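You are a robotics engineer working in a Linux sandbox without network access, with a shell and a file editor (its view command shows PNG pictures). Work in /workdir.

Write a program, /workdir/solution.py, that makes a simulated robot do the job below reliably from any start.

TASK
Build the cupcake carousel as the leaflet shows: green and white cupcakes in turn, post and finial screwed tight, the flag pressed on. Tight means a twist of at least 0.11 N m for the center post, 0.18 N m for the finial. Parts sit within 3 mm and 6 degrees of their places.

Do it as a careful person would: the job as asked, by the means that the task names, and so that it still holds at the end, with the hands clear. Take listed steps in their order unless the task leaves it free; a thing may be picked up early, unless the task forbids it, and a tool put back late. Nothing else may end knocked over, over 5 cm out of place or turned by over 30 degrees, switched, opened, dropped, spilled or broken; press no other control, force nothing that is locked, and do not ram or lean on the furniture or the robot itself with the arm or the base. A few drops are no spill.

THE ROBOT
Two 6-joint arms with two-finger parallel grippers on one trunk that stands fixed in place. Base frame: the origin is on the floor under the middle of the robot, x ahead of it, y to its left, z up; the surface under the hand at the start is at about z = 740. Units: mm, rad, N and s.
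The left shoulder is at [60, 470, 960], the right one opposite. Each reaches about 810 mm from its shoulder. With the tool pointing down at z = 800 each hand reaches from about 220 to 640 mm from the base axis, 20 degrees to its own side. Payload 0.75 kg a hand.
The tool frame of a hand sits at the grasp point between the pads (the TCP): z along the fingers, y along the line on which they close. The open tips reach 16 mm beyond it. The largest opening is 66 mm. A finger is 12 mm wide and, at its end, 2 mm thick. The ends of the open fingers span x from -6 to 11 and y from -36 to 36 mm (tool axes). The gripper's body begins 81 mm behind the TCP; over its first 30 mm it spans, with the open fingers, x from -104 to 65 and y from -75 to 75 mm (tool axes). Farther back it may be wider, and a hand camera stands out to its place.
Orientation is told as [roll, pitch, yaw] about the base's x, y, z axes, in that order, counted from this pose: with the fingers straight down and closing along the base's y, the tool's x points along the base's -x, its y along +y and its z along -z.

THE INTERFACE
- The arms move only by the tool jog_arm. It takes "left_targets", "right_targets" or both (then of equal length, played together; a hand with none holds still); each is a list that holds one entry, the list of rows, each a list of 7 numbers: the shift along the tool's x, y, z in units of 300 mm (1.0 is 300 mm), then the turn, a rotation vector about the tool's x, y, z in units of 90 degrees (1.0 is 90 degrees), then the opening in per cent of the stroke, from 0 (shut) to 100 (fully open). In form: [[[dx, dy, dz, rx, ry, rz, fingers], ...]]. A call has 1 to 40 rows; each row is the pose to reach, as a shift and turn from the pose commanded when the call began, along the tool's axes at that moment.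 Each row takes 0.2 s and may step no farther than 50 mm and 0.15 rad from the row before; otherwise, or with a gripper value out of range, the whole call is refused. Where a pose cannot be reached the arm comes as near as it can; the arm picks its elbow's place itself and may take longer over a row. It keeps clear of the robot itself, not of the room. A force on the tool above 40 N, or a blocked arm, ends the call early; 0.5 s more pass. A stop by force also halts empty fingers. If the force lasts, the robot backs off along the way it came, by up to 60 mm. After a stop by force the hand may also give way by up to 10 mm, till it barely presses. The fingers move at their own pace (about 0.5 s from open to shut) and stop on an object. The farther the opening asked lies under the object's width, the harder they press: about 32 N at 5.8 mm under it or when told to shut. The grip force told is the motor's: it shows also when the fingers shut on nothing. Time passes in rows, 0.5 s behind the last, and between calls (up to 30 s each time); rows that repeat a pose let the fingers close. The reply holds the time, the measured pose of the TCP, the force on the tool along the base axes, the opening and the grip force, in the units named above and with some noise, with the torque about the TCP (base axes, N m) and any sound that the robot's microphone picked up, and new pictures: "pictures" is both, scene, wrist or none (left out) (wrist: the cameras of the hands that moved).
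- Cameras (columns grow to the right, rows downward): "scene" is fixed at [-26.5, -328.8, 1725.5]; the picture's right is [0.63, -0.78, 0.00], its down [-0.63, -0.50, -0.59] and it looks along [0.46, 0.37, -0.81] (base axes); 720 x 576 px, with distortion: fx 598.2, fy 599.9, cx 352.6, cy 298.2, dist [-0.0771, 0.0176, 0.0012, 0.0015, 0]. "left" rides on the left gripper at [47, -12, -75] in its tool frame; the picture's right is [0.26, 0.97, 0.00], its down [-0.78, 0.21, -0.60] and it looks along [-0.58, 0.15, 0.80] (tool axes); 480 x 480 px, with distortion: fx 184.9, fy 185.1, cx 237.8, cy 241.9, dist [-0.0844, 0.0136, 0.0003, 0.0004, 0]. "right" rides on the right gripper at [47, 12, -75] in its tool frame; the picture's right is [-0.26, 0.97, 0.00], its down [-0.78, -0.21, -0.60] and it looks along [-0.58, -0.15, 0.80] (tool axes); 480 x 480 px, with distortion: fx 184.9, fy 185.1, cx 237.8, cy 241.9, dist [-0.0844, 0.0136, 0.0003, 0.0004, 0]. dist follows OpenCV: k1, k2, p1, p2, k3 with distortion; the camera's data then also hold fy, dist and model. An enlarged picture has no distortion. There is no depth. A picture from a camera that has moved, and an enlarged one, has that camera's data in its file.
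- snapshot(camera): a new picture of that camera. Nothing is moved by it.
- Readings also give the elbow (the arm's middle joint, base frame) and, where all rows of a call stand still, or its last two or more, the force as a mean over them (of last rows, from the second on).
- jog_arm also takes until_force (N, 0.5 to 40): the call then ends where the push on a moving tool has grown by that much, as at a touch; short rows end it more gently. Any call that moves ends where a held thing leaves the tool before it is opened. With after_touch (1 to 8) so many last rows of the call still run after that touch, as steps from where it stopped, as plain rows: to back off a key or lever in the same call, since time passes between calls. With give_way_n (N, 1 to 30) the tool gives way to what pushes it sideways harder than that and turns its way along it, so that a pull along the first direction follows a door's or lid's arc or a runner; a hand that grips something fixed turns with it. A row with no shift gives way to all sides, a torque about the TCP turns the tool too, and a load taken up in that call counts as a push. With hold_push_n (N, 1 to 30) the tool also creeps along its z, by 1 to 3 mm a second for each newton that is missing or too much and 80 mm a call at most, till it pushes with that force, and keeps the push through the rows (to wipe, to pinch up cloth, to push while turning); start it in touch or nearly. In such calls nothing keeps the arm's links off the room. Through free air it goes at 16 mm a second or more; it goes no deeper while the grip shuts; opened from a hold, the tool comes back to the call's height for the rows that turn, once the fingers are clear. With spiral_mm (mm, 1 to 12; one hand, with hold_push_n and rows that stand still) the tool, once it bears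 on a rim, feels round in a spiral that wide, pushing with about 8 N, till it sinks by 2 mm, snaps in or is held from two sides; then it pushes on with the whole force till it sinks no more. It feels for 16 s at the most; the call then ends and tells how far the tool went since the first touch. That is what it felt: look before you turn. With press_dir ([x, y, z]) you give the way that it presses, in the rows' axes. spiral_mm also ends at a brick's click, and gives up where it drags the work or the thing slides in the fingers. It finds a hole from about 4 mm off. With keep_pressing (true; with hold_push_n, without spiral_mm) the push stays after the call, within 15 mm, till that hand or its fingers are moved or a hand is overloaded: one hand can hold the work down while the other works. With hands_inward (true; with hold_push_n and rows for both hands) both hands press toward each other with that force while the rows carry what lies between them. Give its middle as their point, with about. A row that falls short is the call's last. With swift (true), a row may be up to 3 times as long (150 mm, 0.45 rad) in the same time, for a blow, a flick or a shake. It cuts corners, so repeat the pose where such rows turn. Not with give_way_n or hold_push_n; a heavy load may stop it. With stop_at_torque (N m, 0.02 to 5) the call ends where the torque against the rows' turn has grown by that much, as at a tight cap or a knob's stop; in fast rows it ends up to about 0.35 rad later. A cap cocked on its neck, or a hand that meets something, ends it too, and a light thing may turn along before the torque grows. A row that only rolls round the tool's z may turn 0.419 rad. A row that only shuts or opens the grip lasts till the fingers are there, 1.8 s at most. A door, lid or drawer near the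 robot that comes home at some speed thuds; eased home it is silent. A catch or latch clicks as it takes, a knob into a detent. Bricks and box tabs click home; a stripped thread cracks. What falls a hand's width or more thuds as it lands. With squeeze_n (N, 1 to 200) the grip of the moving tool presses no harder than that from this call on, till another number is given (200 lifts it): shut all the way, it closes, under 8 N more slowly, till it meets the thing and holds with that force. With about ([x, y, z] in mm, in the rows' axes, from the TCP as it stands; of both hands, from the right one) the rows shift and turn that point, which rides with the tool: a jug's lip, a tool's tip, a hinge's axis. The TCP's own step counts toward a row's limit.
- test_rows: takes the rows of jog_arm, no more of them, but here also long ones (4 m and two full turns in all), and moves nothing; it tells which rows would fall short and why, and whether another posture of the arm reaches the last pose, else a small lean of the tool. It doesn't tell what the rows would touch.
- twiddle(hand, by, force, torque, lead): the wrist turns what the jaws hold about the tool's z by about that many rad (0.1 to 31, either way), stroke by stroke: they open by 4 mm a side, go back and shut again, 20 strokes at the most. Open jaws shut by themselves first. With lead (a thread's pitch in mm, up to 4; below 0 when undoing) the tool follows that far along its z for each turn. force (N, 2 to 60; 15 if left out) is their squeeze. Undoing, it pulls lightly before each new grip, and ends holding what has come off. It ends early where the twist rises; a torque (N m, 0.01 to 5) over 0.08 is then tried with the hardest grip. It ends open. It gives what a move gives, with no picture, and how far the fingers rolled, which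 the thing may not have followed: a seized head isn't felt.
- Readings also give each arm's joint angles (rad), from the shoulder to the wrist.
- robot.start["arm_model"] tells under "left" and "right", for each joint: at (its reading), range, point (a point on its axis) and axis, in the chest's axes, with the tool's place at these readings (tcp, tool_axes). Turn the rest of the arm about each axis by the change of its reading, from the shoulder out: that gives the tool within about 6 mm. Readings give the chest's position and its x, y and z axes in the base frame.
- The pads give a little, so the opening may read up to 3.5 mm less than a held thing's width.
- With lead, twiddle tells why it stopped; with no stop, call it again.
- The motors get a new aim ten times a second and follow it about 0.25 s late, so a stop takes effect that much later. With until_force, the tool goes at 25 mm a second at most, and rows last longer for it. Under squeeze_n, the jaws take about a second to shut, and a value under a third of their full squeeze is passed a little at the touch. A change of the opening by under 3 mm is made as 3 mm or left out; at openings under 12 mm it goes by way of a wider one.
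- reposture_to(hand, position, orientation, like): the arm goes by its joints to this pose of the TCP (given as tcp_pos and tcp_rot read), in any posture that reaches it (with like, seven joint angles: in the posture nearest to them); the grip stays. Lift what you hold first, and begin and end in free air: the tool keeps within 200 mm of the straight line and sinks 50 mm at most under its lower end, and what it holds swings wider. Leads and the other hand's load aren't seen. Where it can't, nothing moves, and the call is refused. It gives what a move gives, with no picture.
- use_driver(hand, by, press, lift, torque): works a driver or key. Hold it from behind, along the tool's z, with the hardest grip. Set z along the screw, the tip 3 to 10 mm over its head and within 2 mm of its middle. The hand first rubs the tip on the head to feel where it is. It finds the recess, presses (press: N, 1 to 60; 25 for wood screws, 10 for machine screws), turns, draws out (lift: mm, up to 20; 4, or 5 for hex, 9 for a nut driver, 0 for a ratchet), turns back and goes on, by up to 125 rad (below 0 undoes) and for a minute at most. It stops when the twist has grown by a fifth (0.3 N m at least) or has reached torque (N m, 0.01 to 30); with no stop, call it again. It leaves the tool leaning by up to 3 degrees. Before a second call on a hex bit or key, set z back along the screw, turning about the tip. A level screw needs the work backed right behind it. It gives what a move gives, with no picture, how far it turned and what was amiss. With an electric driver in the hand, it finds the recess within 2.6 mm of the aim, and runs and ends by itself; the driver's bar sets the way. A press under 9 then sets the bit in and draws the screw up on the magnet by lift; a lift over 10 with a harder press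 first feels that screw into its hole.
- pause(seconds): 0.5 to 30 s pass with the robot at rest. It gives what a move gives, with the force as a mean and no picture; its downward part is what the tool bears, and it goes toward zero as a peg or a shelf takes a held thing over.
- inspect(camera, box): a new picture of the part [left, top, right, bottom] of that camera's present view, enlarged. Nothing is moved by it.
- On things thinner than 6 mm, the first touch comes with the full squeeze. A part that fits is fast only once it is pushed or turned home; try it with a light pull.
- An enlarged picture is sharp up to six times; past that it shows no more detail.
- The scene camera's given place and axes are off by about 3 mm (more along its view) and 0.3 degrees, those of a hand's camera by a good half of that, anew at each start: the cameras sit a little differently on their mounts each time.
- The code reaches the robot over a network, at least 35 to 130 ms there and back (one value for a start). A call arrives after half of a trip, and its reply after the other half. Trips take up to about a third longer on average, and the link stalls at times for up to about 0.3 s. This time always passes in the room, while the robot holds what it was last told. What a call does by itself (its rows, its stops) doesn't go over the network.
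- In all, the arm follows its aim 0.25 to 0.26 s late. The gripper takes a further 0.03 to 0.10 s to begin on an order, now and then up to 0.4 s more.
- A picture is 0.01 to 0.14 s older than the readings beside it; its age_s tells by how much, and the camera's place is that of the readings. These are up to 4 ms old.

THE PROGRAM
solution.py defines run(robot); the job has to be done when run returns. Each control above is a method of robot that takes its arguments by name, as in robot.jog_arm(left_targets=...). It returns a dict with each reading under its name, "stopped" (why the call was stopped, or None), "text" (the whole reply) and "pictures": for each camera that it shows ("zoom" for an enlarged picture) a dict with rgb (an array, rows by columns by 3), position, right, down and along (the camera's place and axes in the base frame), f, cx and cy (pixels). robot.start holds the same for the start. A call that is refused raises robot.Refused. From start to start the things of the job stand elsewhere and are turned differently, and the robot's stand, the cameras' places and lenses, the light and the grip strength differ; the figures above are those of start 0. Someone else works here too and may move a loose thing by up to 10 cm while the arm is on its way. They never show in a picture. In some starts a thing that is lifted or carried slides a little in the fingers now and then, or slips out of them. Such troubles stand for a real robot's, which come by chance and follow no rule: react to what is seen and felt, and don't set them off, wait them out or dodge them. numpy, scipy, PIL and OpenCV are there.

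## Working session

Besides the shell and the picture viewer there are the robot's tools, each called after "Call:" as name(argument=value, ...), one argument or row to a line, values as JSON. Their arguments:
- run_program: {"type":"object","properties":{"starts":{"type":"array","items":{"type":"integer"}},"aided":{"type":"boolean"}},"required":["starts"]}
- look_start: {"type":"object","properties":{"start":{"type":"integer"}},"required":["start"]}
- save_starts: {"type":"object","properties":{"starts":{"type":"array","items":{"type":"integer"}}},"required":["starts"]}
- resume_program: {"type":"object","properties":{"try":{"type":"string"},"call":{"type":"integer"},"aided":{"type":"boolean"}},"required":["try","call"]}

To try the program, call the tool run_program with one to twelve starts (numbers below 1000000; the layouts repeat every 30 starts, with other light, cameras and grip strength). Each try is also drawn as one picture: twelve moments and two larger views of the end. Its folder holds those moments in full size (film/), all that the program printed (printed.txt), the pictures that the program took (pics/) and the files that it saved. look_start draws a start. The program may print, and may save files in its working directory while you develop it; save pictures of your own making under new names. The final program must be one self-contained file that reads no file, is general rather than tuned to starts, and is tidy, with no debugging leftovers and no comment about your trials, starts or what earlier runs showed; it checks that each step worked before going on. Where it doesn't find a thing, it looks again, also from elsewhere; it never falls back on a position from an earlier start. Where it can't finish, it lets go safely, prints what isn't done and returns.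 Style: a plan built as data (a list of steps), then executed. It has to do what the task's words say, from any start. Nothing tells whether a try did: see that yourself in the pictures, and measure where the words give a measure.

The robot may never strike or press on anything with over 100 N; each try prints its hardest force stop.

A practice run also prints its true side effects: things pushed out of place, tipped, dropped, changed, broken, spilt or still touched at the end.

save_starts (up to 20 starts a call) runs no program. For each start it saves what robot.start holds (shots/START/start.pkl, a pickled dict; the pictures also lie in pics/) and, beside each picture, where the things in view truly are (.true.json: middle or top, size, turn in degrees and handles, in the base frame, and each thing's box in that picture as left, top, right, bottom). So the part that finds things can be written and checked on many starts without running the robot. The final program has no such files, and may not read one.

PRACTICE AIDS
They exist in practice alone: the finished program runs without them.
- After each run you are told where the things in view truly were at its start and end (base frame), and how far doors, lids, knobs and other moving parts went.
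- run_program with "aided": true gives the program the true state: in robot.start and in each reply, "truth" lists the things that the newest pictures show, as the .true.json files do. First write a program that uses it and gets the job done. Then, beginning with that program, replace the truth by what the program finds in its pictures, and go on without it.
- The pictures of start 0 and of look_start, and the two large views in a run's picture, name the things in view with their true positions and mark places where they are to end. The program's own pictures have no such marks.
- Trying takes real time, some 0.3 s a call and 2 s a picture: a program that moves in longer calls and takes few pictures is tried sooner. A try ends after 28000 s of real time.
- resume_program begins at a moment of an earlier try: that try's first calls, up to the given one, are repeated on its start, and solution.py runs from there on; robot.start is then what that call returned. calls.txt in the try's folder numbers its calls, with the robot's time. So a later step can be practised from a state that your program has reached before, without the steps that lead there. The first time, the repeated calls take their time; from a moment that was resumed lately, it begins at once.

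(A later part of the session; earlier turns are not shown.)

```bash
cd /workdir; cat dev/j_job.py dev/i_hands.py
```

```text
# ---------------------------------------------------------------- the job

@dataclass(frozen=True, eq=False)
class Step:
    kind: Kind
    on: Kind  # what carries the part
    place: np.ndarray  # where its foot goes, in the axes of that
    fitting: Fitting


PLAN = [
    Step(POST, BASE, 0 * Z, Fitting((10.0,), (3.0,), slack=5.5, twist=0.11)),
    Step(DRUM, BASE, 0 * Z, Fitting((183.0, 153.0), (3.0, 6.0, 9.0))),
    *(Step((GREEN_CUPCAKE, WHITE_CUPCAKE)[ring % 2], BASE, RINGS[ring],
           Fitting((8.0,), (0.0, 2.5), within=1.7, funnel=1.5)) for ring in (0, 5, 1, 4, 2, 3)),
    *(Step(POLE, BASE, SOCKETS[socket] + 2 * Z, Fitting((16.0,), (3.0, 6.0))) for socket in (0, 1, 5, 2, 4, 3)),
    Step(CANOPY, BASE, 106 * Z, Fitting((30.0, 16.0), (3.0,), period=CANOPY.period)),
    Step(FINIAL, POST, 174.3 * Z, Fitting((9.0,), (3.0,), slack=8.4, twist=0.18)),
    Step(FLAG, FINIAL, 27 * Z, Fitting((10.0,), (4.0,), slack=2.0)),
]


class Builder:
    """Carries out the steps of the plan and mends what goes wrong."""

    def __init__(self, robot):
        self.room = Room([Arm(robot, side) for side in ("left", "right")])
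        self.eyes = Eyes(robot, self.room)
        self.hands = Hands(self.room, self.eyes)
        self.built, self.stale, self.rack_drawn = {}, False, False

    def prepare(self):
        for arm in self.room.arms:
            arm.settle_aim()
        self.eyes.survey(self.eyes.calibrate())

    @property
    def holder(self):
        return next((arm for arm in self.room.arms if arm.load), None)

    def seat_of(self, step):
        parent = next(part for part in self.room.parts if part.done and part.kind is step.on)
        return Seat(frame(step.place), parent, step.fitting)

    def sockets_besides(self, step):
        return [self.seat_of(other) for other in PLAN if other.kind is POLE and other is not step]

    def part_at(self, seat, kind):
        return next((part for part in self.room.loose(kind)
                     if part.parent is seat.parent and seat.beside(part) < 20), None)

    def bring(self, step, seat):
        """Gets a part onto a seat, by way of rests where it has to be gripped anew."""
        for _ in range(4):
            arm, stop = self.holder, seat
            if not arm:
                misplaced = self.part_at(seat, step.kind)
                parts = [misplaced] if misplaced else self.room.loose(step.kind)
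                if not parts:
                    raise Lost(f"no {step.kind.name} is in sight")
                for part in parts:
                    if not part.parent and (part.lying or part.kind is FINIAL or part.kind is FLAG and self.room.whim):
                        self.eyes.look_closely(part)
                        self.hands.draw_clear(part)
                arm, part, grip, stop = self.room.choose(parts, seat, self.sockets_besides(step))
                self.hands.grasp(arm, part, grip)
                self.hands.lift(arm)
            part = arm.load
            self.hands.put(arm, stop)
            if stop is seat:
                return part
        raise Trouble(f"the {step.kind.name} does not get to its place")

    def attempt(self, step):
        seat = self.seat_of(step)
        part = self.part_at(seat, step.kind)
        if not part or not seat.takes(part):
            part = self.bring(step, seat)
        if seat.slack and seat.takes(part) and not part.fast:
            (self.hands.screw if step.fitting.twist else self.hands.snap_on)(part, seat)
        if not seat.keeps(part):
            raise Trouble(f"the {step.kind.name} is not home")
        part.done, self.built[step] = True, part

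    def mend(self, step, troubles):
        """Gets ready for another attempt."""
        self.room.whim = min(0.12 * len(troubles), 0.6)
        if self.holder:
            self.hands.check_hold(self.holder)
        if isinstance(troubles[-1], Hemmed):
            self.stale = True
            if not self.rack_drawn and step.kind is not POLE and self.hands.draw_rack(self.room.loose(step.kind)[0]):
                self.rack_drawn = True
            else:
                self.room.daring = min(self.room.daring + 2, 6)
        if self.stale:
            self.eyes.survey()
            self.stale, seat = False, self.seat_of(step)
            if self.room.missing(step.kind) and not self.part_at(seat, step.kind):
                self.eyes.look_on(seat, step.kind)
        elif self.holder and len(troubles) % 2 == 0:
            self.hands.set_down(self.holder, self.sockets_besides(step))

    def carry_out(self, step):
        troubles, self.room.whim, self.room.daring = [], 0.0, 0.0
        while len(troubles) < 10:
            try:
                if troubles:
                    self.mend(step, troubles)
                return self.attempt(step)
            except Trouble as trouble:
                print(f"Trying again: {trouble}.")
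                troubles.append(trouble)
                self.stale |= isinstance(trouble, Lost)
        raise troubles[-1]

    def stand_clear(self):
        """Puts down what a hand still holds and parks the arms."""
        with contextlib.suppress(Trouble):
            if self.holder:
                self.hands.set_down(self.holder, self.sockets_besides(None))
        for arm in self.room.arms:
            with contextlib.suppress(Trouble):
                self.room.go(arm, arm.parking)


def run(robot):
    builder = Builder(robot)
    try:
        builder.prepare()
        for step in PLAN:
            builder.carry_out(step)
    except (Trouble, robot.Refused) as trouble:
        print(f"Giving up: {trouble}.")
    with contextlib.suppress(robot.Refused):
        builder.stand_clear()
    left = [step.kind.name for step in PLAN if step not in builder.built]
    print(f"Not done: {', '.join(left)}." if left else "The carousel is built.")


# ---------------------------------------------------------------- handling

DRAW = 38.0  # how far the rack or a part is drawn out of the way
MAST, SHOULDER = 4.3, 22.0  # the width of the flag's mast, and the height at which it is clear of the sleeve
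SNAPPING = (14.0, 22.0, 30.0, 38.0, 46.0, 54.0)  # N; the joints' friction takes about a third of it


class Hands:
    """Takes parts, puts them down and screws them on."""

    def __init__(self, room, eyes):
        self.room, self.eyes = room, eyes
        self.origin = None  # where the part in hand was taken from

    def approach(self, arm, part, grip, width=None):
        """Brings the open fingers round a part, where it is so wide, looking at it on the way."""
        room, kind = self.room, part.kind
        arm.opening = min((width or kind.width) + 2 * kind.play, FULL_GAP)
        before = part.pose @ grip @ BACK_OFF
        rises = np.array([1, 0.6, 0.3, 0]) * np.clip(part.hull()[:, 2].max() + 30 - before[2, 3], 10, 70)
        angles = arm.solve(raised(before, rises))
        able = (arm.chain.leeway(angles) > 0.03) & (room.clearance(arm, angles, arm.opening, solids=room.solids()) > 8)
        room.go(arm, angles[np.argmax(able | (rises == 0))])
        for nearer in (True, False):
            if self.eyes.check_part(arm, part) < SEEN and not part.parent:
                self.eyes.forget(part)
            grips = grip @ frame(rotation=about(1, np.array([0, 5, -5]) * DEG))
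            ease = room.ease(arm, part, part.pose, part.pose @ grips, 16, arm.opening)
            if ease.max() < -0.1:
                raise Trouble(f"the {kind.name} needs another grip")
            grip = grips[0 if ease[0] > 0 else ease.argmax()]
            if nearer:
                room.go(arm, arm.solve(part.pose @ grip @ BACK_OFF), 80)
        arm.line_to(part.pose @ grip, speed=45)
        if arm.home_in(part.pose @ grip, within=1.6, tries=3) > 6:
            arm.settle_aim()
            arm.line_to(arm.pose @ BACK_OFF)
            raise Lost(f"the hand does not get to the {kind.name}")

    @staticmethod
    def shut_on(arm, part, width=None):
        """Shuts the fingers on a part and checks that they met it, where it is so wide."""
        width = width or part.kind.width
        arm.set_fingers(0, part.kind.squeeze)
        if not max(0.72 * width - 2, 1.2) < arm.gap < width + 4:
            arm.set_fingers(part.kind.width + 2 * part.kind.play)
            arm.line_to(arm.pose @ BACK_OFF)
            raise Lost(f"the fingers missed the {part.kind.name}")

    def grasp(self, arm, part, grip):
        """Grips a part, which the fingers centre between them."""
        self.approach(arm, part, grip)
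        self.shut_on(arm, part)
        self.origin = Seat(part.pose, fitting=Fitting((16.0,)))
        local = inverse(arm.pose) @ part.pose
        middle = local[:3, 3] - local[:3, 2] * (local[:3, 3] @ local[:3, 2])
        centred = frame(middle * [1, 0, 1], swing(local[:3, 2], local[:3, 2] * [1, 0, 1])) @ frame(-middle) @ local
        arm.grip.ride_on(arm, arm.pose)
        part.ride_on(arm.grip, arm.pose @ centred)
        arm.load, arm.slipped = part, False
        if part.kind.soft:
            across = part.pose[:3, :3].T @ arm.pose[:3, 1]
            strain = max(1 - (arm.gap + 1) / part.kind.width, 0)
            part.squash = frame(rotation=np.eye(3) - strain * np.outer(across, across))

    def lift(self, arm):
        arm.line_to(raised(arm.pose, 30.0), speed=35)
        self.check_hold(arm)

    def check_hold(self, arm):
        """Checks that a part is still held. If not, opens the fingers, as it may have come to rest between them."""
        part = arm.load
        if arm.emptied or self.eyes.check_grip(arm) < SEEN and arm.gap < 0.72 * part.kind.width - 2:
            arm.load = None
            self.room.let_fall(part)
            arm.set_fingers(part.kind.width + 2 * part.kind.play)
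            raise Lost(f"the {part.kind.name} slipped out of the fingers")

    @staticmethod
    def aligned(arm, seat):
        """The tool pose that puts the held part on a seat with the least turn."""
        spin = seat.spin(arm.load)
        spin -= wrap(spin, seat.period) if seat.period else 0
        return seat.pose @ spun(spin) @ inverse(arm.load.pose) @ arm.pose

    def look_at_seat(self, arm, seat, enough=0.8):
        sunk = max(-seat.over(arm.load) - 1, 0)  # where the seat has stopped a part, the fingers have slid down it
        arm.grip.ride_on(arm, raised(arm.grip.pose, sunk))
        held, guides = self.eyes.check_seat(arm, arm.load, seat, enough)
        if guides < SEEN:
            raise Lost("the base is not where it was")
        if held < SEEN or arm.emptied:
            self.check_hold(arm)

    def hover(self, arm, seat):
        """Carries the held part over a seat."""
        part, mouth = arm.load, carry(seat.pose, seat.depth * Z)
        for _ in range(3):
            ease, tool = self.room.placing(arm, seat)
            if ease <= -0.1:
                raise Trouble(f"the {part.kind.name} can't be put there as it is held")
            angles = arm.solve(raised(tool, seat.depth + 12))
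            watched = not seat.parent or self.eyes.post_watcher(arm, angles[None], mouth)
            self.room.go(arm, angles, 120)
            if not watched:
                self.eyes.post_watcher(arm, angles[None], mouth)
            self.look_at_seat(arm, seat) if seat.parent else self.check_hold(arm)
            aligned = self.aligned(arm, seat)
            change = change_of(inverse(tool) @ aligned)
            ease_now = self.room.ease(arm, part, seat.pose, aligned, seat.depth, part.kind.width + 10)
            if length(change[:3]) < 8 and length(change[3:]) < 0.12 and ease_now > min(ease - 0.2, EASY):
                return
        raise Trouble(f"the {part.kind.name} keeps moving in the fingers")

    def lower(self, arm, seat):
        """Lowers the held part past each lip of its seat; where it catches, lifts it, looks and tries again."""
        part, aside = arm.load, np.zeros(3)
        for lip in seat.fitting.lips:
            goal = max(lip - 11, seat.slack - 2.5) if seat.parent else 0
            for attempt in range(7):
                tool = frame(aside) @ self.aligned(arm, seat)
                if seat.over(part) > lip + 1 or attempt:
                    arm.line_to(raised(tool, lip + 4), speed=40)
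                    arm.home_in(raised(tool, lip + 4), (inverse(arm.pose) @ part.pose)[:3, 3], tries=3)
                arm.line_to(raised(tool, goal), speed=14)
                reached = seat.over(part)
                if reached < max(lip - 5.5, seat.slack + 2.5, 4) or not seat.parent:
                    break
                if attempt == 6 or attempt and reached > lip + 4:
                    self.withdraw(arm, seat)
                arm.line_to(raised(arm.pose, 5.0), speed=20)
                self.look_at_seat(arm, seat)
                aside = 0.35 * attempt * level(2.4 * attempt)
        if goal > seat.slack:
            arm.line_to(raised(frame(aside) @ self.aligned(arm, seat), seat.slack), speed=35)

    @staticmethod
    def withdraw(arm, seat):
        arm.line_to(raised(arm.pose, seat.depth + 10 - seat.over(arm.load)), speed=35)
        raise Trouble(f"the {arm.load.kind.name} does not go into its place")

    @staticmethod
    def press(arm, forces, enough=lambda: False):
        """Pushes down where the hand stands with each of these forces in turn, till it is enough."""
        angles = arm.solve(raised(arm.pose, -1.2))
        with contextlib.suppress(Lost):
            for force in forces:
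                rising = np.linspace(arm.push, force, int(abs(force - arm.push) / 5) + 2)[1:]
                arm.follow([angles] * len(rising), rising, rest=1 + (force > 10))
                if enough():
                    break

    def push_home(self, arm, seat):
        """Pushes the held part harder by turns till it is home. Takes it out again if it sits badly."""
        part, fitting = arm.load, seat.fitting
        for push in fitting.pushes:
            if push:
                self.press(arm, [push])
            self.look_at_seat(arm, seat, 0.55)
            if seat.has(part):
                break
        if fitting.pushes and not seat.bears(part):
            self.withdraw(arm, seat)

    def let_go(self, arm, seat):
        part, before = arm.load, arm.pose
        resting = part.pose if seat.parent else seat.pose @ spun(seat.spin(part) * bool(part.kind.period))
        part.ride_on(seat.parent, resting)
        arm.load, part.squash = None, np.eye(4)
        arm.set_fingers(part.kind.width + 10)
        arm.line_to(before @ BACK_OFF, speed=45)
        if seat.parent and self.eyes.check_seat(arm, part, seat)[0] < 0.6 * SEEN:
            self.eyes.forget(part)

    def put(self, arm, seat):
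        self.hover(arm, seat)
        self.lower(arm, seat)
        self.push_home(arm, seat)
        self.let_go(arm, seat)

    def set_down(self, arm, sockets):
        """Puts the held part back, or on a rest."""
        seats = [*self.room.rests(arm.load, sockets), self.origin]
        self.put(arm, max(seats, key=lambda seat: min(self.room.placing(arm, seat)[0], 2 * EASY)))

    def best_stroke(self, part):
        """The arm and the grips, in clockwise order, of the best turn that can be given to a standing part."""
        grips, costs = grips_on(part.kind)
        strokes = []
        for arm in self.room.arms:
            ease, angles = self.room.ease_at(arm, part, part.pose, 0.0), arm.solve(part.pose @ grips)
            leeway = np.minimum(arm.chain.leeway(angles), 0.5)
            for row, first in np.argwhere(ease > EASY / 2):
                columns = (first - np.arange(25)) % len(BEARINGS)
                smooth = np.abs(np.diff(angles[row, columns], axis=0)).max(1) < 0.3
                for count in range(4, 1 + np.argmin([*(smooth & (ease[row, columns[1:]] > EASY / 2)), False]), 2):
                    used = row, columns[:count + 1]
                    worth = 0.5 * np.log(count) + ease[used].min() + leeway[used].min() - 2 * costs[row, 0]
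                    strokes.append((worth, arm, grips[used]))
        if not strokes:
            raise Trouble(f"no hand can turn the {part.kind.name}")
        return max(strokes, key=lambda stroke: stroke[0])[1:]

    def stroke(self, arm, part, seat, grips, readings):
        """Turns a part through these grips, or till it resists, and goes back open. Returns whether it resisted.

        The torque read while it runs freely is the joints' friction; what is read beyond that is the twist.
        """
        tools = raised(seat.pose @ spun(seat.spin(part)), seat.over(part)) @ grips
        way, twists, reached, resists = arm.solve(tools), [], 0, False
        piece = len(way) // 2 if seat.over(part) > 3.5 else 2
        arm.home_in(tools[0], within=1.3, tries=2)
        self.shut_on(arm, part)
        try:
            while reached < len(way) - 1 and not resists:
                reached += piece
                arm.follow(way[reached - piece + 1:reached + 1], 3.0)
                readings.append(arm.reply[arm.side + "_ft_torque"][2])
                twists.append(readings[-1] - min(np.median(readings), 0.09))
                resists = twists[-1] > 1.55 * seat.fitting.twist or len(twists) > 3 and min(twists[-4:]) > 0.1
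            if resists:
                arm.follow([arm.angles], 3.0)
        finally:
            arm.set_fingers(part.kind.width + 2 * part.kind.play)
        arm.follow(arm.paced(way[reached::-1], 190))
        return resists

    def screw(self, part, seat):
        """Runs a part down its thread till it is home and has resisted two strokes in a row."""
        arm, grips = self.best_stroke(part)
        self.eyes.post_watcher(arm, arm.solve(part.pose @ grips[::4]), seat.pose[:3, 3])
        self.approach(arm, part, grips[0])
        self.eyes.check_seat(arm, part, seat)
        readings, resisted = [], 0
        for _ in range(14):
            for _ in range(48 // len(grips) + 1):
                resisted = resisted + 1 if self.stroke(arm, part, seat, grips, readings) else 0
                if resisted:
                    break
            if self.eyes.check_seat(arm, part, seat)[1] < SEEN:
                raise Lost("the base is not where it was")
            part.caught |= seat.over(part) < seat.slack - 2.5 and seat.bears(part)
            part.fast = resisted >= 2 and seat.has(part)
            if part.fast or resisted > 3 or not (seat.bears(part) or part.caught):
                break
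        arm.line_to(arm.pose @ BACK_OFF)

    def best_press(self, flag):
        """The arm and the grip on the flag's mast with which the corners of the fingertips stand over its sleeve."""
        leans = np.array([-58, -51, -44, -37, 37, 44, 51, 58]) * DEG
        bearings, leans = (angles.ravel() for angles in np.meshgrid(BEARINGS, leans))
        grips = frame(SHOULDER * Z, tool_axes(bearings, leans)) @ frame(-np.outer(1 + 6 * np.sign(leans), X) - 16 * Z)
        costs = 0.6 * np.sin(bearings) ** 2 + 0.8 * np.abs(np.abs(leans) - 46 * DEG) + 0.1 * (leans < 0)
        plans = []
        for arm in self.room.arms:
            ease = self.room.ease(arm, flag, flag.pose, flag.pose @ grips, 0.0, FLAG.width + 2 * FLAG.play)
            worth = np.where(ease > 0, ease - costs, -9) - self.room.whim * self.room.dice.random(len(ease))
            plans.append((worth.max(), arm, grips[worth.argmax()]))
        worth, arm, grip = max(plans, key=lambda plan: plan[0])
        if worth < -8:
            raise Trouble("no hand can press the flag")
        return arm, grip

    def snap_on(self, flag, seat):
        """Holds the flag by its mast and presses on its sleeve, harder and harder, till it is heard to snap on."""
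        arm, grip = self.best_press(flag)
        self.eyes.post_watcher(arm, arm.solve(flag.pose @ grip)[None], seat.pose[:3, 3])
        self.approach(arm, flag, grip)
        try:
            self.eyes.check_seat(arm, flag, seat)
            arm.home_in(raised(seat.pose @ spun(seat.spin(flag)), seat.slack) @ grip, tries=3)
            self.shut_on(arm, flag, MAST)
            arm.heard = ""
            self.press(arm, SNAPPING, lambda: "snap" in arm.heard)
            self.press(arm, [0.0])
            flag.fast = flag.caught = "snap" in arm.heard
        finally:
            arm.set_fingers(FLAG.width + 2 * FLAG.play)
        arm.line_to(arm.pose @ BACK_OFF)
        self.eyes.check_seat(arm, flag, seat)

    def draw_rack(self, part):
        """Draws the rack, by the foot of a middle pole, a little way from a part that it hems in."""
        room = self.room
        poles = [pole for pole in room.loose(POLE) if not pole.parent and not pole.lying]
        if len(poles) < 2 or part.gap_to(poles) > 120:
            return False
        places = np.array([pole.middle for pole in poles])
        way = unit(np.cross(np.linalg.svd(places - places.mean(0))[2][0], Z))
        way *= np.sign((places.mean(0) - part.middle) @ way)
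        pole = poles[length(places - 0.9 * places.mean(0) - 0.1 * part.middle).argmin()]
        arm = room.nearest_arm(pole)
        bearing = heading(-way) - heading(pole.pose[:3, 0])
        grips = np.array([frame(height * Z, tool_axes(bearing + aside * DEG, lean * DEG)) for height in (38, 48, 60, 75)
                          for aside in (0, -12, 12) for lean in (58, 51, 65, 44)])
        ease = room.ease(arm, pole, pole.pose, pole.pose @ grips, 0.0, POLE.width + 2 * POLE.play)
        ahead = room.solids(poles)
        ahead = room.clearance(arm, arm.solve(frame(DRAW * way) @ pole.pose @ grips), solids=ahead[ahead[:, 6] != 25])
        worth = np.minimum(ease, ahead / 10).clip(-1, 2 * EASY) - 0.004 * np.arange(len(grips))
        if worth.max() < 0:
            return False
        self.approach(arm, pole, grips[worth.argmax()])
        self.shut_on(arm, pole)
        arm.line_to(frame(DRAW * way) @ arm.pose, speed=15)
        for other in poles:
            other.ride_on(None, frame(DRAW * way) @ other.pose)
        arm.follow([arm.angles])
        arm.set_fingers(POLE.width + 2 * POLE.play)
        arm.line_to(arm.pose @ BACK_OFF)
        return True

    def draw_clear(self, part):
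        """Draws a short part that lies too near the base away from it, pinched lightly whichever way it lies."""
        room, base, plans = self.room, self.eyes.base, []
        if not part.lying or part.perched or part.gap_to([base]) > 15 + 10 * room.daring:
            return
        inward, hull = heading(base.pose[:3, 3] - part.middle), part.hull() - part.middle
        for arm, aside in itertools.product(room.arms, np.array([0, -15, 15, -30, 30, -45, 45]) * DEG):
            across, pull = level(inward + aside + np.pi / 2), frame(-DRAW * level(inward + aside))
            low, high = np.sort(hull @ across)[[0, -1]]
            tools = frame(part.middle + across * (low + high) / 2, tool_axes(inward + aside, LEANS[11:18]))
            tools, opening = tools @ frame(-6 * Z), high - low + 2 * part.kind.play
            if opening < FULL_GAP:
                ease = np.minimum(*(room.ease(arm, part, shift @ part.pose, shift @ tools, 0.0, opening)
                                    for shift in (np.eye(4), pull)))
                plans.append((ease.max() * np.cos(aside), arm, tools[ease.argmax()], high - low, pull))
        worth, arm, tool, width, pull = max(plans, key=lambda plan: plan[0], default=[0] * 5)
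        if worth > 0:
            self.approach(arm, part, inverse(part.pose) @ tool, width)
            arm.set_fingers(0, min(part.kind.squeeze, 5.0))
            try:
                arm.line_to(pull @ arm.pose, speed=20)
                part.ride_on(None, pull @ part.pose)
            finally:
                arm.set_fingers(width + 2 * part.kind.play)
            arm.line_to(arm.pose @ BACK_OFF)
            self.eyes.look_closely(part)
```

```bash
cd /workdir; cat dev/x9.py dev/x7.py dev/x_watch.py dev/x_log.py dev/x_hook.py; cat dev/d_parts.py
```

```text
# ---- dev only: own fault injection, to practise the recovery from drops
DROPS={}; CUR=[None]
_follow=Arm.follow; _go=Room.go
def go(self,arm,goal,speed=160.0,alone=False):
    i=CUR[0]
    if arm.load and i in DROPS:
        high=DROPS.pop(i); z0=B.hands.origin.pose[2,3]; corners=None
        for m,t,sc in ((16,0.55,[0.15]),(16,1.0,[0.15,0.3]),(9,2.5,[0.07,0.15,0.3,0.5])):
            corners=self.route(arm,goal,m,t,sc) if corners is None else corners
        if corners is not None:
            path=arm.paced(corners,speed); up=arm.pose_at(path)[:,2,3]-arm.pose[2,3]+30
            k=min(int(np.argmax(np.r_[up,999]>high)),8,len(path))
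            if k: arm.follow(path[:k])
        note('DROP',arm.load.kind.name,'from',arm.load.pose[:3,3].round(),'height %.0f'%(arm.load.pose[2,3]-z0))
        arm.set_fingers(arm.gap+8); arm.set_fingers(0,arm.load.kind.squeeze); arm.settle_aim(); arm.slipped=True
        raise Lost('dropped on purpose')
    return _go(self,arm,goal,speed,alone)
Room.go=go
_carry=Builder.carry_out
def carry_out(self,step):
    CUR[0]=PLAN.index(step)
    try: _carry(self,step)
    except (Trouble,StopIteration) as e:
        note('PRINT FAILED STEP',step.kind.name,e); CUR[0]=None; self.stand_clear(); self.stale=True
        if step.kind in (POST,CANOPY,FINIAL): raise Trouble('dev')
Builder.carry_out=carry_out
_run9=run
def run(robot):
    r=np.random.default_rng(int(abs(robot.start['pictures']['scene']['position'][0])*100))
    for i in [r.choice([0,0,14]),r.choice(range(1,8)),*r.choice(range(8,14),2,False),r.choice([15,16])]: DROPS[int(i)]=r.uniform(25,85)
    _run9(robot)
WATCH=4800

_run=run
_print=print
def print(*a,**k): _print(*a,**k) if k else note("PRINT",*a)
_binit=Builder.__init__
def _init(s,robot): _binit(s,robot); globals()['ARMS']=s.room.arms; globals()['B']=s
Builder.__init__=_init
def run(robot):
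    watchdog(WATCH); robot=Rec(robot)
    try: _run(robot)
    except BaseException: note(_tb.format_exc()); _print('crash')
    _print('steps done',len(B.built),'t',robot.t); note('end')
WATCH=4800
import os as _os, signal as _signal, threading as _threading
def watchdog(seconds):
    def ring(*_): raise KeyboardInterrupt('watchdog')
    _signal.signal(_signal.SIGALRM, ring); _signal.alarm(int(seconds))
    t=_threading.Timer(seconds+90, lambda: _os._exit(3)); t.daemon=True; t.start()

# ---- dev only: logging
import pickle as _pickle, time as _time, traceback as _tb, json as _json, glob as _glob
np.set_printoptions(precision=2, suppress=True, linewidth=220)
_T0=_time.time(); _NOTE=open('note.txt','a') if __name__!='prog' else None
class Rec:
    def __init__(s, robot, log=True):
        s.robot=robot; s.start=robot.start; s.Refused=robot.Refused; s.n=0; s.t=0; s.f=open('log.pkl','wb'); s.truth=None; s.shots=None
        s.put('start',{},robot.start); globals()['REC']=s
    def put(s,name,kw,rep):
        r=dict(rep)
        if r.get('pictures'): r['pictures']={c:{k:v for k,v in p.items() if k!='rgb'} for c,p in r['pictures'].items()}
        if r.get('truth'): s.truth=r['truth']
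        s.t=r.get('time_s',s.t)
        _pickle.dump(dict(n=s.n,name=name,kw=kw,rep=r,aims=[(a.aim,a.push) for a in globals().get('ARMS',[])]),s.f); s.f.flush()
    def __getattr__(s,name):
        def call(**kw):
            s.n+=1
            try: rep=getattr(s.robot,name)(**kw)
            except s.Refused as e:
                note('REFUSED',name,e); s.put(name,kw,dict(refused=str(e))); raise
            s.put(name,kw,rep)
            if s.shots is not None: s.shots+=list((rep.get('pictures') or {}).items())
            odd=[l for l in rep.get('text','').split('\n') if any(w in l.lower() for w in('sound','hear','click','thud','crack','slid','stopp'))]
            if odd or rep.get('stopped'): note('TEXT',rep.get('stopped'),[l[:200] for l in odd])
            return rep
        return call
def note(*a):
    r=globals().get('REC')
    print('[%d %.0fs r%.0f c%.0f]'%(r.n if r else 0,r.t if r else 0,_time.time()-_T0,_time.process_time()),*a,file=_NOTE,flush=True)
def which_start(robot):
    for s in range(30):
        try: j=_json.load(open(f'/workdir/shots/{s}/pics/000_scene.json'))
        except Exception: continue
        if np.allclose(j['position'],robot.start['pictures']['scene']['position'],atol=.2): return s

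# ---- dev only: hooks
LAST={}
def _draw(outlines,h=300):
    v=outlines[0].view; im=(v.rgb[...,::-1]*(0.7+0.3*v.open[...,None])).astype(np.uint8).copy()
    for o in outlines:
        for p,m,w,s in zip(o.pixels,o.misses,o.weight,o.noise):
            cv2.circle(im,tuple(int(x) for x in p*16),16,(0,0,255) if w<0.3 else (255,0,0) if abs(m)<2*s else (0,255,255),-1,cv2.LINE_AA,4)
    return cv2.resize(im,(im.shape[1]*480//im.shape[0],480),interpolation=cv2.INTER_AREA)
_fit=fit
def fit(views,parts,*a,**k):
    O=_fit(views,parts,*a,**k)
    if len(views)<=3:
        sc=agreement(O[:,0])
        if sc>=LAST.get('best',-1) or len(parts)>1: LAST.update(best=sc,O=O)
    return O
def _fmt(x):
    if isinstance(x,Arm): return x.side
    if isinstance(x,Part): return x.kind.name
    if isinstance(x,Kind): return x.name
    if callable(x): return ''
    if isinstance(x,Step): return x.kind.name+str(PLAN.index(x))
    if isinstance(x,Seat): return 'seat%s'%(x.pose[:3,3].round())
    if isinstance(x,np.ndarray) and x.shape==(4,4): return 'T%s lean%.0f'%(x[:3,3].round(1),np.arccos(-x[2,2])/DEG*np.sign(-x[2,0]))
    if isinstance(x,tuple): return '('+' '.join(_fmt(y) for y in x)+')'
    if isinstance(x,(float,np.floating)): return '%.2f'%x
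    if isinstance(x,list): return '[%d]'%len(x) if not x or not isinstance(x[0],float) else str(np.round(x,2))
    if isinstance(x,np.ndarray) and x.ndim==3: return '%dx'%len(x)+_fmt(x[0])
    return str(x)
def hook(cls,name,after=None,pic=False,quiet=False,before=False):
    f=getattr(cls,name); static=isinstance(cls.__dict__[name],staticmethod)
    def g(self,*a,**k):
        if pic: LAST.clear()
        if before: note('>>',name,*[_fmt(x) for x in a])
        try: r=f(*a,**k) if static else f(self,*a,**k)
        except Trouble as e: note(name,*[_fmt(x) for x in a],'RAISES',e); raise
        if not quiet: note(name,*[_fmt(x) for x in a],'->',_fmt(r),after(self,*a) if after else '')
        if pic and 'O' in LAST: cv2.imwrite('v%04d_%s.jpg'%(REC.n,name[6:]),np.hstack([_draw(o) for o in LAST['O']]),[cv2.IMWRITE_JPEG_QUALITY,85]); LAST.clear()
        return r
    setattr(cls,name,g)
def _rel(seat,part): 
    return 'off%s tilt%s'%((part.pose[:3,3]-seat.pose[:3,3]).round(1),(part.pose[:2,2]/DEG).round(1))
def _truth(part):
    m=carry(part.pose,part.kind.shape.middle); t=min(REC.truth or [dict(centre=[0,0,0],name='')],key=lambda t:length(m-t['centre']))
    return 'mid%s true %s%s'%(m.round(1),t['name'][-6:],(t['centre']-m).round())
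def _grip(arm):
    c=change_of(inverse(arm.pose)@arm.grip.pose); return 'grip%s%s gap%.1f'%(c[:3].round(1),(c[3:]/DEG).round(1),arm.gap)
SEAT=[None]
hook(Eyes,'check_part',lambda s,a,p,u=0:_truth(p)+' slant%.0f'%(slant(p.pose)/DEG),True)
hook(Eyes,'check_grip',lambda s,a:_grip(a),True)
hook(Eyes,'check_seat',lambda s,a,p,st,n=0:_rel(st,p)+' '+_grip(a)+' trim%s base%s '%((a.trim*[1,1,1,57,57,57]).round(1),s.base.pose[:2,3].round(1))+_truth(p),True)
hook(Eyes,'take_stock',lambda s,v:[(p.kind.name[:3],*p.pose[:2,3].round().astype(int).tolist()) for p in s.room.parts])
hook(Eyes,'calibrate',lambda s:s.base.pose[:3,3]); hook(Room,'choose'); hook(Room,'placing'); hook(Room,'go',quiet=True)
hook(Hands,'best_press'); hook(Eyes,'post_watcher',quiet=True); hook(Hands,'shut_on',quiet=False,after=lambda s,a,p,w=0:'gap %.1f force %.1f'%(a.gap,a.reply[a.side+'_finger_force'])); hook(Hands,'press',lambda s,a,f,e=0:(_rel(SEAT[0],a.load) if a.load else 'tcp%s gap%.1f'%(a.pose[:3,3].round(1),a.gap))+' push%.0f F%s %s'%(a.push,a.reply[a.side+'_wrist_force'],a.heard[-60:]))
hook(Arm,'send',quiet=True); hook(Arm,'home_in'); hook(Hands,'put',quiet=True); hook(Hands,'best_stroke'); hook(Hands,'draw_rack',before=True); hook(Eyes,'look_closely')
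hook(Builder,'attempt',before=True,quiet=True); hook(Builder,'mend',before=True,quiet=True); hook(Eyes,'survey',before=True)
_line=Arm.line_to
def line_to(self,*poses,**k):
    r=_line(self,*poses,**k)
    if self.load and SEAT[0] and length(self.load.pose[:2,3]-SEAT[0].pose[:2,3])<15:
        note('  line err',(self.pose[:3,3]-poses[-1][:3,3]).round(1),_rel(SEAT[0],self.load),'F',self.reply[self.side+'_wrist_force'],)
    return r
Arm.line_to=line_to
_hover=Hands.hover
def hover(self,arm,seat): SEAT[0]=seat; return _hover(self,arm,seat)
Hands.hover=hover
_stroke=Hands.stroke
def stroke(self,arm,part,seat,grips,readings):
    n=len(readings)
    try: r=_stroke(self,arm,part,seat,grips,readings); return r
    finally: note('stroke',(np.array(readings[n:])*100).round().astype(int).tolist())
Hands.stroke=stroke
def _state():
    P=B.room.parts; ref=lambda q: None if q is None else P.index(q) if q in P else 'left' if q is ARMS[0].grip else 'right'
    return dict(arms=[dict(angles=a.angles,errors=a.errors.copy(),trim=a.trim.copy(),gap=a.gap,grip=(a.grip.offset,a.grip.change.copy()),load=ref(a.load)) for a in ARMS],
        cams=[(c.errors.copy(),c.tint) for c in (ARMS[0].camera,ARMS[1].camera,B.eyes.scene)],
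        parts=[(p.kind.name,p.offset,p.change.copy(),ref(p.parent),p.done) for p in P],squash=[p.squash for p in P])
def dumper(name):
    f=getattr(Eyes,name)
    def g(self,arm,*a):
        part=a[0] if a else arm.load
        if part.kind not in (FLAG,GREEN_CUPCAKE,WHITE_CUPCAKE) or part.kind.soft and name=='check_part' or part not in B.room.parts: return f(self,arm,*a)
        d=dict(name=name,arm=arm.side,part=B.room.parts.index(part),before=_state(),args=[(x.offset,B.room.parts.index(x.parent),x.fitting.lips) if isinstance(x,Seat) else x for x in a[1:]]); REC.shots=[]
        r=f(self,arm,*a); d.update(after=_state(),result=r,shots=[(k,{**p,'rgb':cv2.imencode('.png',np.uint8(p['rgb']))[1]}) for k,p in REC.shots]); REC.shots=None
        _pickle.dump(d,open('s%04d.pkl'%REC.n,'wb')); return r
    setattr(Eyes,name,g)
for _n in ('check_part','check_grip','check_seat'): dumper(_n)


# ---------------------------------------------------------------- the parts (z counts from a part's foot)

TABLE = 740.0
SIXTHS = np.arange(6) * 60 * DEG
SOCKETS, RINGS = 100 * level(SIXTHS), 67 * level(SIXTHS + 30 * DEG)


@dataclass(frozen=True, eq=False)
class Kind:
    name: str
    shape: Shape
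    solids: list  # cylinders (x, y, radius, foot, top) that cover it
    probes: list  # points (x, y, z, material) that show its colours
    stand: float = TABLE  # the height of its foot where it waits
    holds: tuple = ()  # heights at which it may be taken, each with how far beyond the TCP that point then lies
    width: float = 0.0  # its width there
    squeeze: float = 200.0
    weight: float = 0.3
    period: float = 0.0  # the turn that maps it on itself; 0 if it is round
    lying: tuple = ()  # the height of its middle and the slant of its axis when it lies on its side
    play: float = 7.0  # the room left beside each finger when it is taken

    @property
    def soft(self):
        return self.squeeze < 7

    @property
    def slender(self):
        return self.solids[0][2] < 0.15 * max(top for *_, top in self.solids)


def edge(points, material, inside):
    """Marks along a line where a patch of a material ends; inside is a point of that patch."""
    points = np.array(points, float)
    middles, tangents = (points[1:] + points[:-1]) / 2, unit(np.diff(points, axis=0))
    outward = unit(np.cross(tangents, np.cross(middles - inside, tangents)))
    return np.c_[middles, tangents, outward, np.full(len(middles), material)]


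def ring(radius, height, material, offset=0.0):
    return [(x, y, height, material) for x, y, _ in radius * level(SIXTHS + offset)]


def canopy_marks():
    marks = []
    for angle, hole in zip(SIXTHS, SOCKETS + 15 * Z):
        marks.append(edge(hole + 4.6 * level(np.linspace(0, 2 * np.pi, 30)), HOLE, hole))
        border = np.linspace(86 * X + 15.3 * Z, 22 * X + 49.6 * Z, 70)
        inside = carry(spun(angle + 30 * DEG), border[35])
        marks += [edge(carry(spun(angle + side * DEG), border), GREEN, inside) for side in (15, 45)]
    return np.vstack(marks)


def cupcake(name, frosting, cake):
    shape = Shape([(0, 0, WHITE, [(0, 0), (15.2, 0), (20.6, 22), (0, 22)]),
                   (0, 0, cake, [(0, 22), (20.6, 22), (21.1, 24.5), (19.6, 28.5), (14, 32.5), (0, 32.5)]),
                   (0, 0, frosting, [(0, 33), (15.7, 33), (17.2, 36), (15.5, 41), (4, 53), (0, 53)])],
                  roughness=0.7)
    probes = ring(7, 44, frosting) + ring(33, 0, WOOD)[::2]
    return Kind(name, shape, [(0, 0, 21, 0, 34), (0, 0, 16, 34, 53)], probes, holds=((25, 3), (26, 10)),
                width=42, squeeze=2.5, weight=0.2, lying=(20, 103 * DEG))


BASE = Kind(
    "base",
    Shape([(0, 0, WHITE, [(0, -15), (114.6, -15), (114.6, -1.5), (113.1, 0), (0, 0)])]
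          + [(x, y, BRASS, [(17, 0), (19.1, 0), (22.85, 8.1), (20.45, 8.1), (17, 0), (19.1, 0)]) for x, y, _ in RINGS]
          + [(x, y, BRASS, [(0, 0), (7.65, 0), (7.65, 17.6), (6.95, 18.3), (0, 18.3)]) for x, y, _ in SOCKETS]),
    [(0, 0, 115, -20, 0)] + [(x, y, 23, 0, 8) for x, y, _ in RINGS] + [(x, y, 8, 0, 18) for x, y, _ in SOCKETS],
    ring(30, 0, WHITE) + ring(104, 0, WHITE, 30 * DEG) + ring(100, 12, BRASS) + ring(87, 5, BRASS, 30 * DEG),
    stand=760, period=60 * DEG)
POST = Kind(
    "center post",
    Shape([(0, 0, BRASS, [(0, 0), (9.9, 0), (9.9, 153), (5.9, 153), (5.9, 173.5), (4.6, 175), (0, 175)]),
           (0, 0, STEEL, [(0, 175), (4, 175), (4, 182.4), (3.2, 183.2), (0, 183.2)])]),
    [(0, 0, 10, 0, 153), (0, 0, 6, 153, 183)], [(0, 0, z, BRASS) for z in (15, 50, 85, 120, 145, 162)],
    stand=750, holds=((135, 0), (110, 8)), width=20, weight=2.0, lying=(10, 90 * DEG))
DRUM = Kind(
    "drum",
    Shape([(0, 0, GREEN, [(0, 0), (20.8, 0), (20.8, 7), (18.5, 9), (0, 9)]),
           (0, 0, MIRROR, [(0, 9), (19.5, 9), (19.5, 111), (0, 111)]),
           (0, 0, GREEN, [(0, 111), (18.5, 111), (20.8, 113), (20.8, 120), (0, 120)])]),
    [(0, 0, 21, 0, 120)], ring(16, 119, GREEN) + ring(19, 4, GREEN)[::2],
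    holds=((95, 0), (60, 4), (110, 8)), width=40, squeeze=20, weight=0.8, lying=(21, 90 * DEG))
GREEN_CUPCAKE, WHITE_CUPCAKE = cupcake("green cupcake", GREEN, CAKE), cupcake("white cupcake", WHITE, DARK)
POLE = Kind(
    "pole",
    Shape([(0, 0, BRASS, [(0, 0), (1, 0), (2.6, 1.3), (3.5, 4), (3.5, 16), (5.65, 16), (5.65, 116), (3.5, 116),
                          (3.5, 128), (2.6, 130.7), (1, 132), (0, 132)])]),
    [(0, 0, 6, 0, 132)], [(0, 0, z, BRASS) for z in (25, 45, 65, 85, 105, 120)],
    stand=744, holds=((100, 3), (80, 12)), width=11.5, weight=0.5, lying=(6, 90 * DEG))
CANOPY = Kind(
    "canopy",
    Shape([(0, 0, WHITE, [(0, 12), (115.3, 12), (115.3, 15), (88, 15), (17.8, 50), (0, 50)]),
           (0, 0, BRASS, [(0, 50), (17.8, 50), (17.8, 68), (0, 68)])], canopy_marks()),
    [(0, 0, 116, 0, 16), (0, 0, 82, 16, 24), (0, 0, 66, 24, 32), (0, 0, 50, 32, 40), (0, 0, 34, 40, 47),
     (0, 0, 18, 47, 68)],
    [(0, 0, 62, BRASS)] * 2 + ring(68, 25, GREEN, 30 * DEG) + ring(68, 25, WHITE) + ring(105, 15, WHITE, 30 * DEG),
    holds=((61, 8),), width=36, weight=2.0, period=60 * DEG)
FINIAL = Kind(
    "finial",
    Shape([(0, 0, BRASS, [(0, 0), (13.1, 0), (13.1, 8.9), (10.2, 9.4), (10.2, 10.1), (11.9, 11.6), (13.6, 14.7),
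                          (13.6, 17.5), (11.6, 22.4), (2.5, 26.6), (2.5, 35), (1.3, 36.8), (0, 36.8)])]),
    [(0, 0, 13.5, 0, 24), (0, 0, 3, 24, 37)], [(0, 0, 12, BRASS)] + ring(8, 5, BRASS)[::2] + ring(8, 17, BRASS)[1::2],
    holds=((16, 6),), width=27, weight=0.6, lying=(13.4, 83 * DEG), play=5.5)
FLAG = Kind(
    "flag",
    Shape([(0, 0, PALE, [(0, 0), (6.5, 0), (6.5, 15), (2.15, 18), (2.15, 54.4), (3, 56.9), (1, 60), (0, 60)])],
          np.vstack([edge(np.linspace((3, 0, z), (37.5, 0, 43), 35), ORANGE, (14, 0, 43)) for z in (33.2, 52.8)]),
          roughness=0.35),
    [(0, 0, 6.5, 0, 17), (0, 0, 3, 17, 60), (10, 0, 5, 35, 52), (20, 0, 5, 38, 49), (32, 0, 5, 41, 46)],
    [(0, 0, 11, WHITE), (8, 0, 43, ORANGE), (0, 0, 6, WHITE), (16, 0, 43, ORANGE)] + ring(16, 0, WOOD)[::2],
    stand=750, holds=((12, 8), (9, 12)), width=13, weight=0.1, period=2 * np.pi, lying=(6.2, 94 * DEG))
STOCK = {CANOPY: 1, DRUM: 1, POST: 1, POLE: 6, GREEN_CUPCAKE: 3, WHITE_CUPCAKE: 3, FLAG: 1, FINIAL: 1}
```

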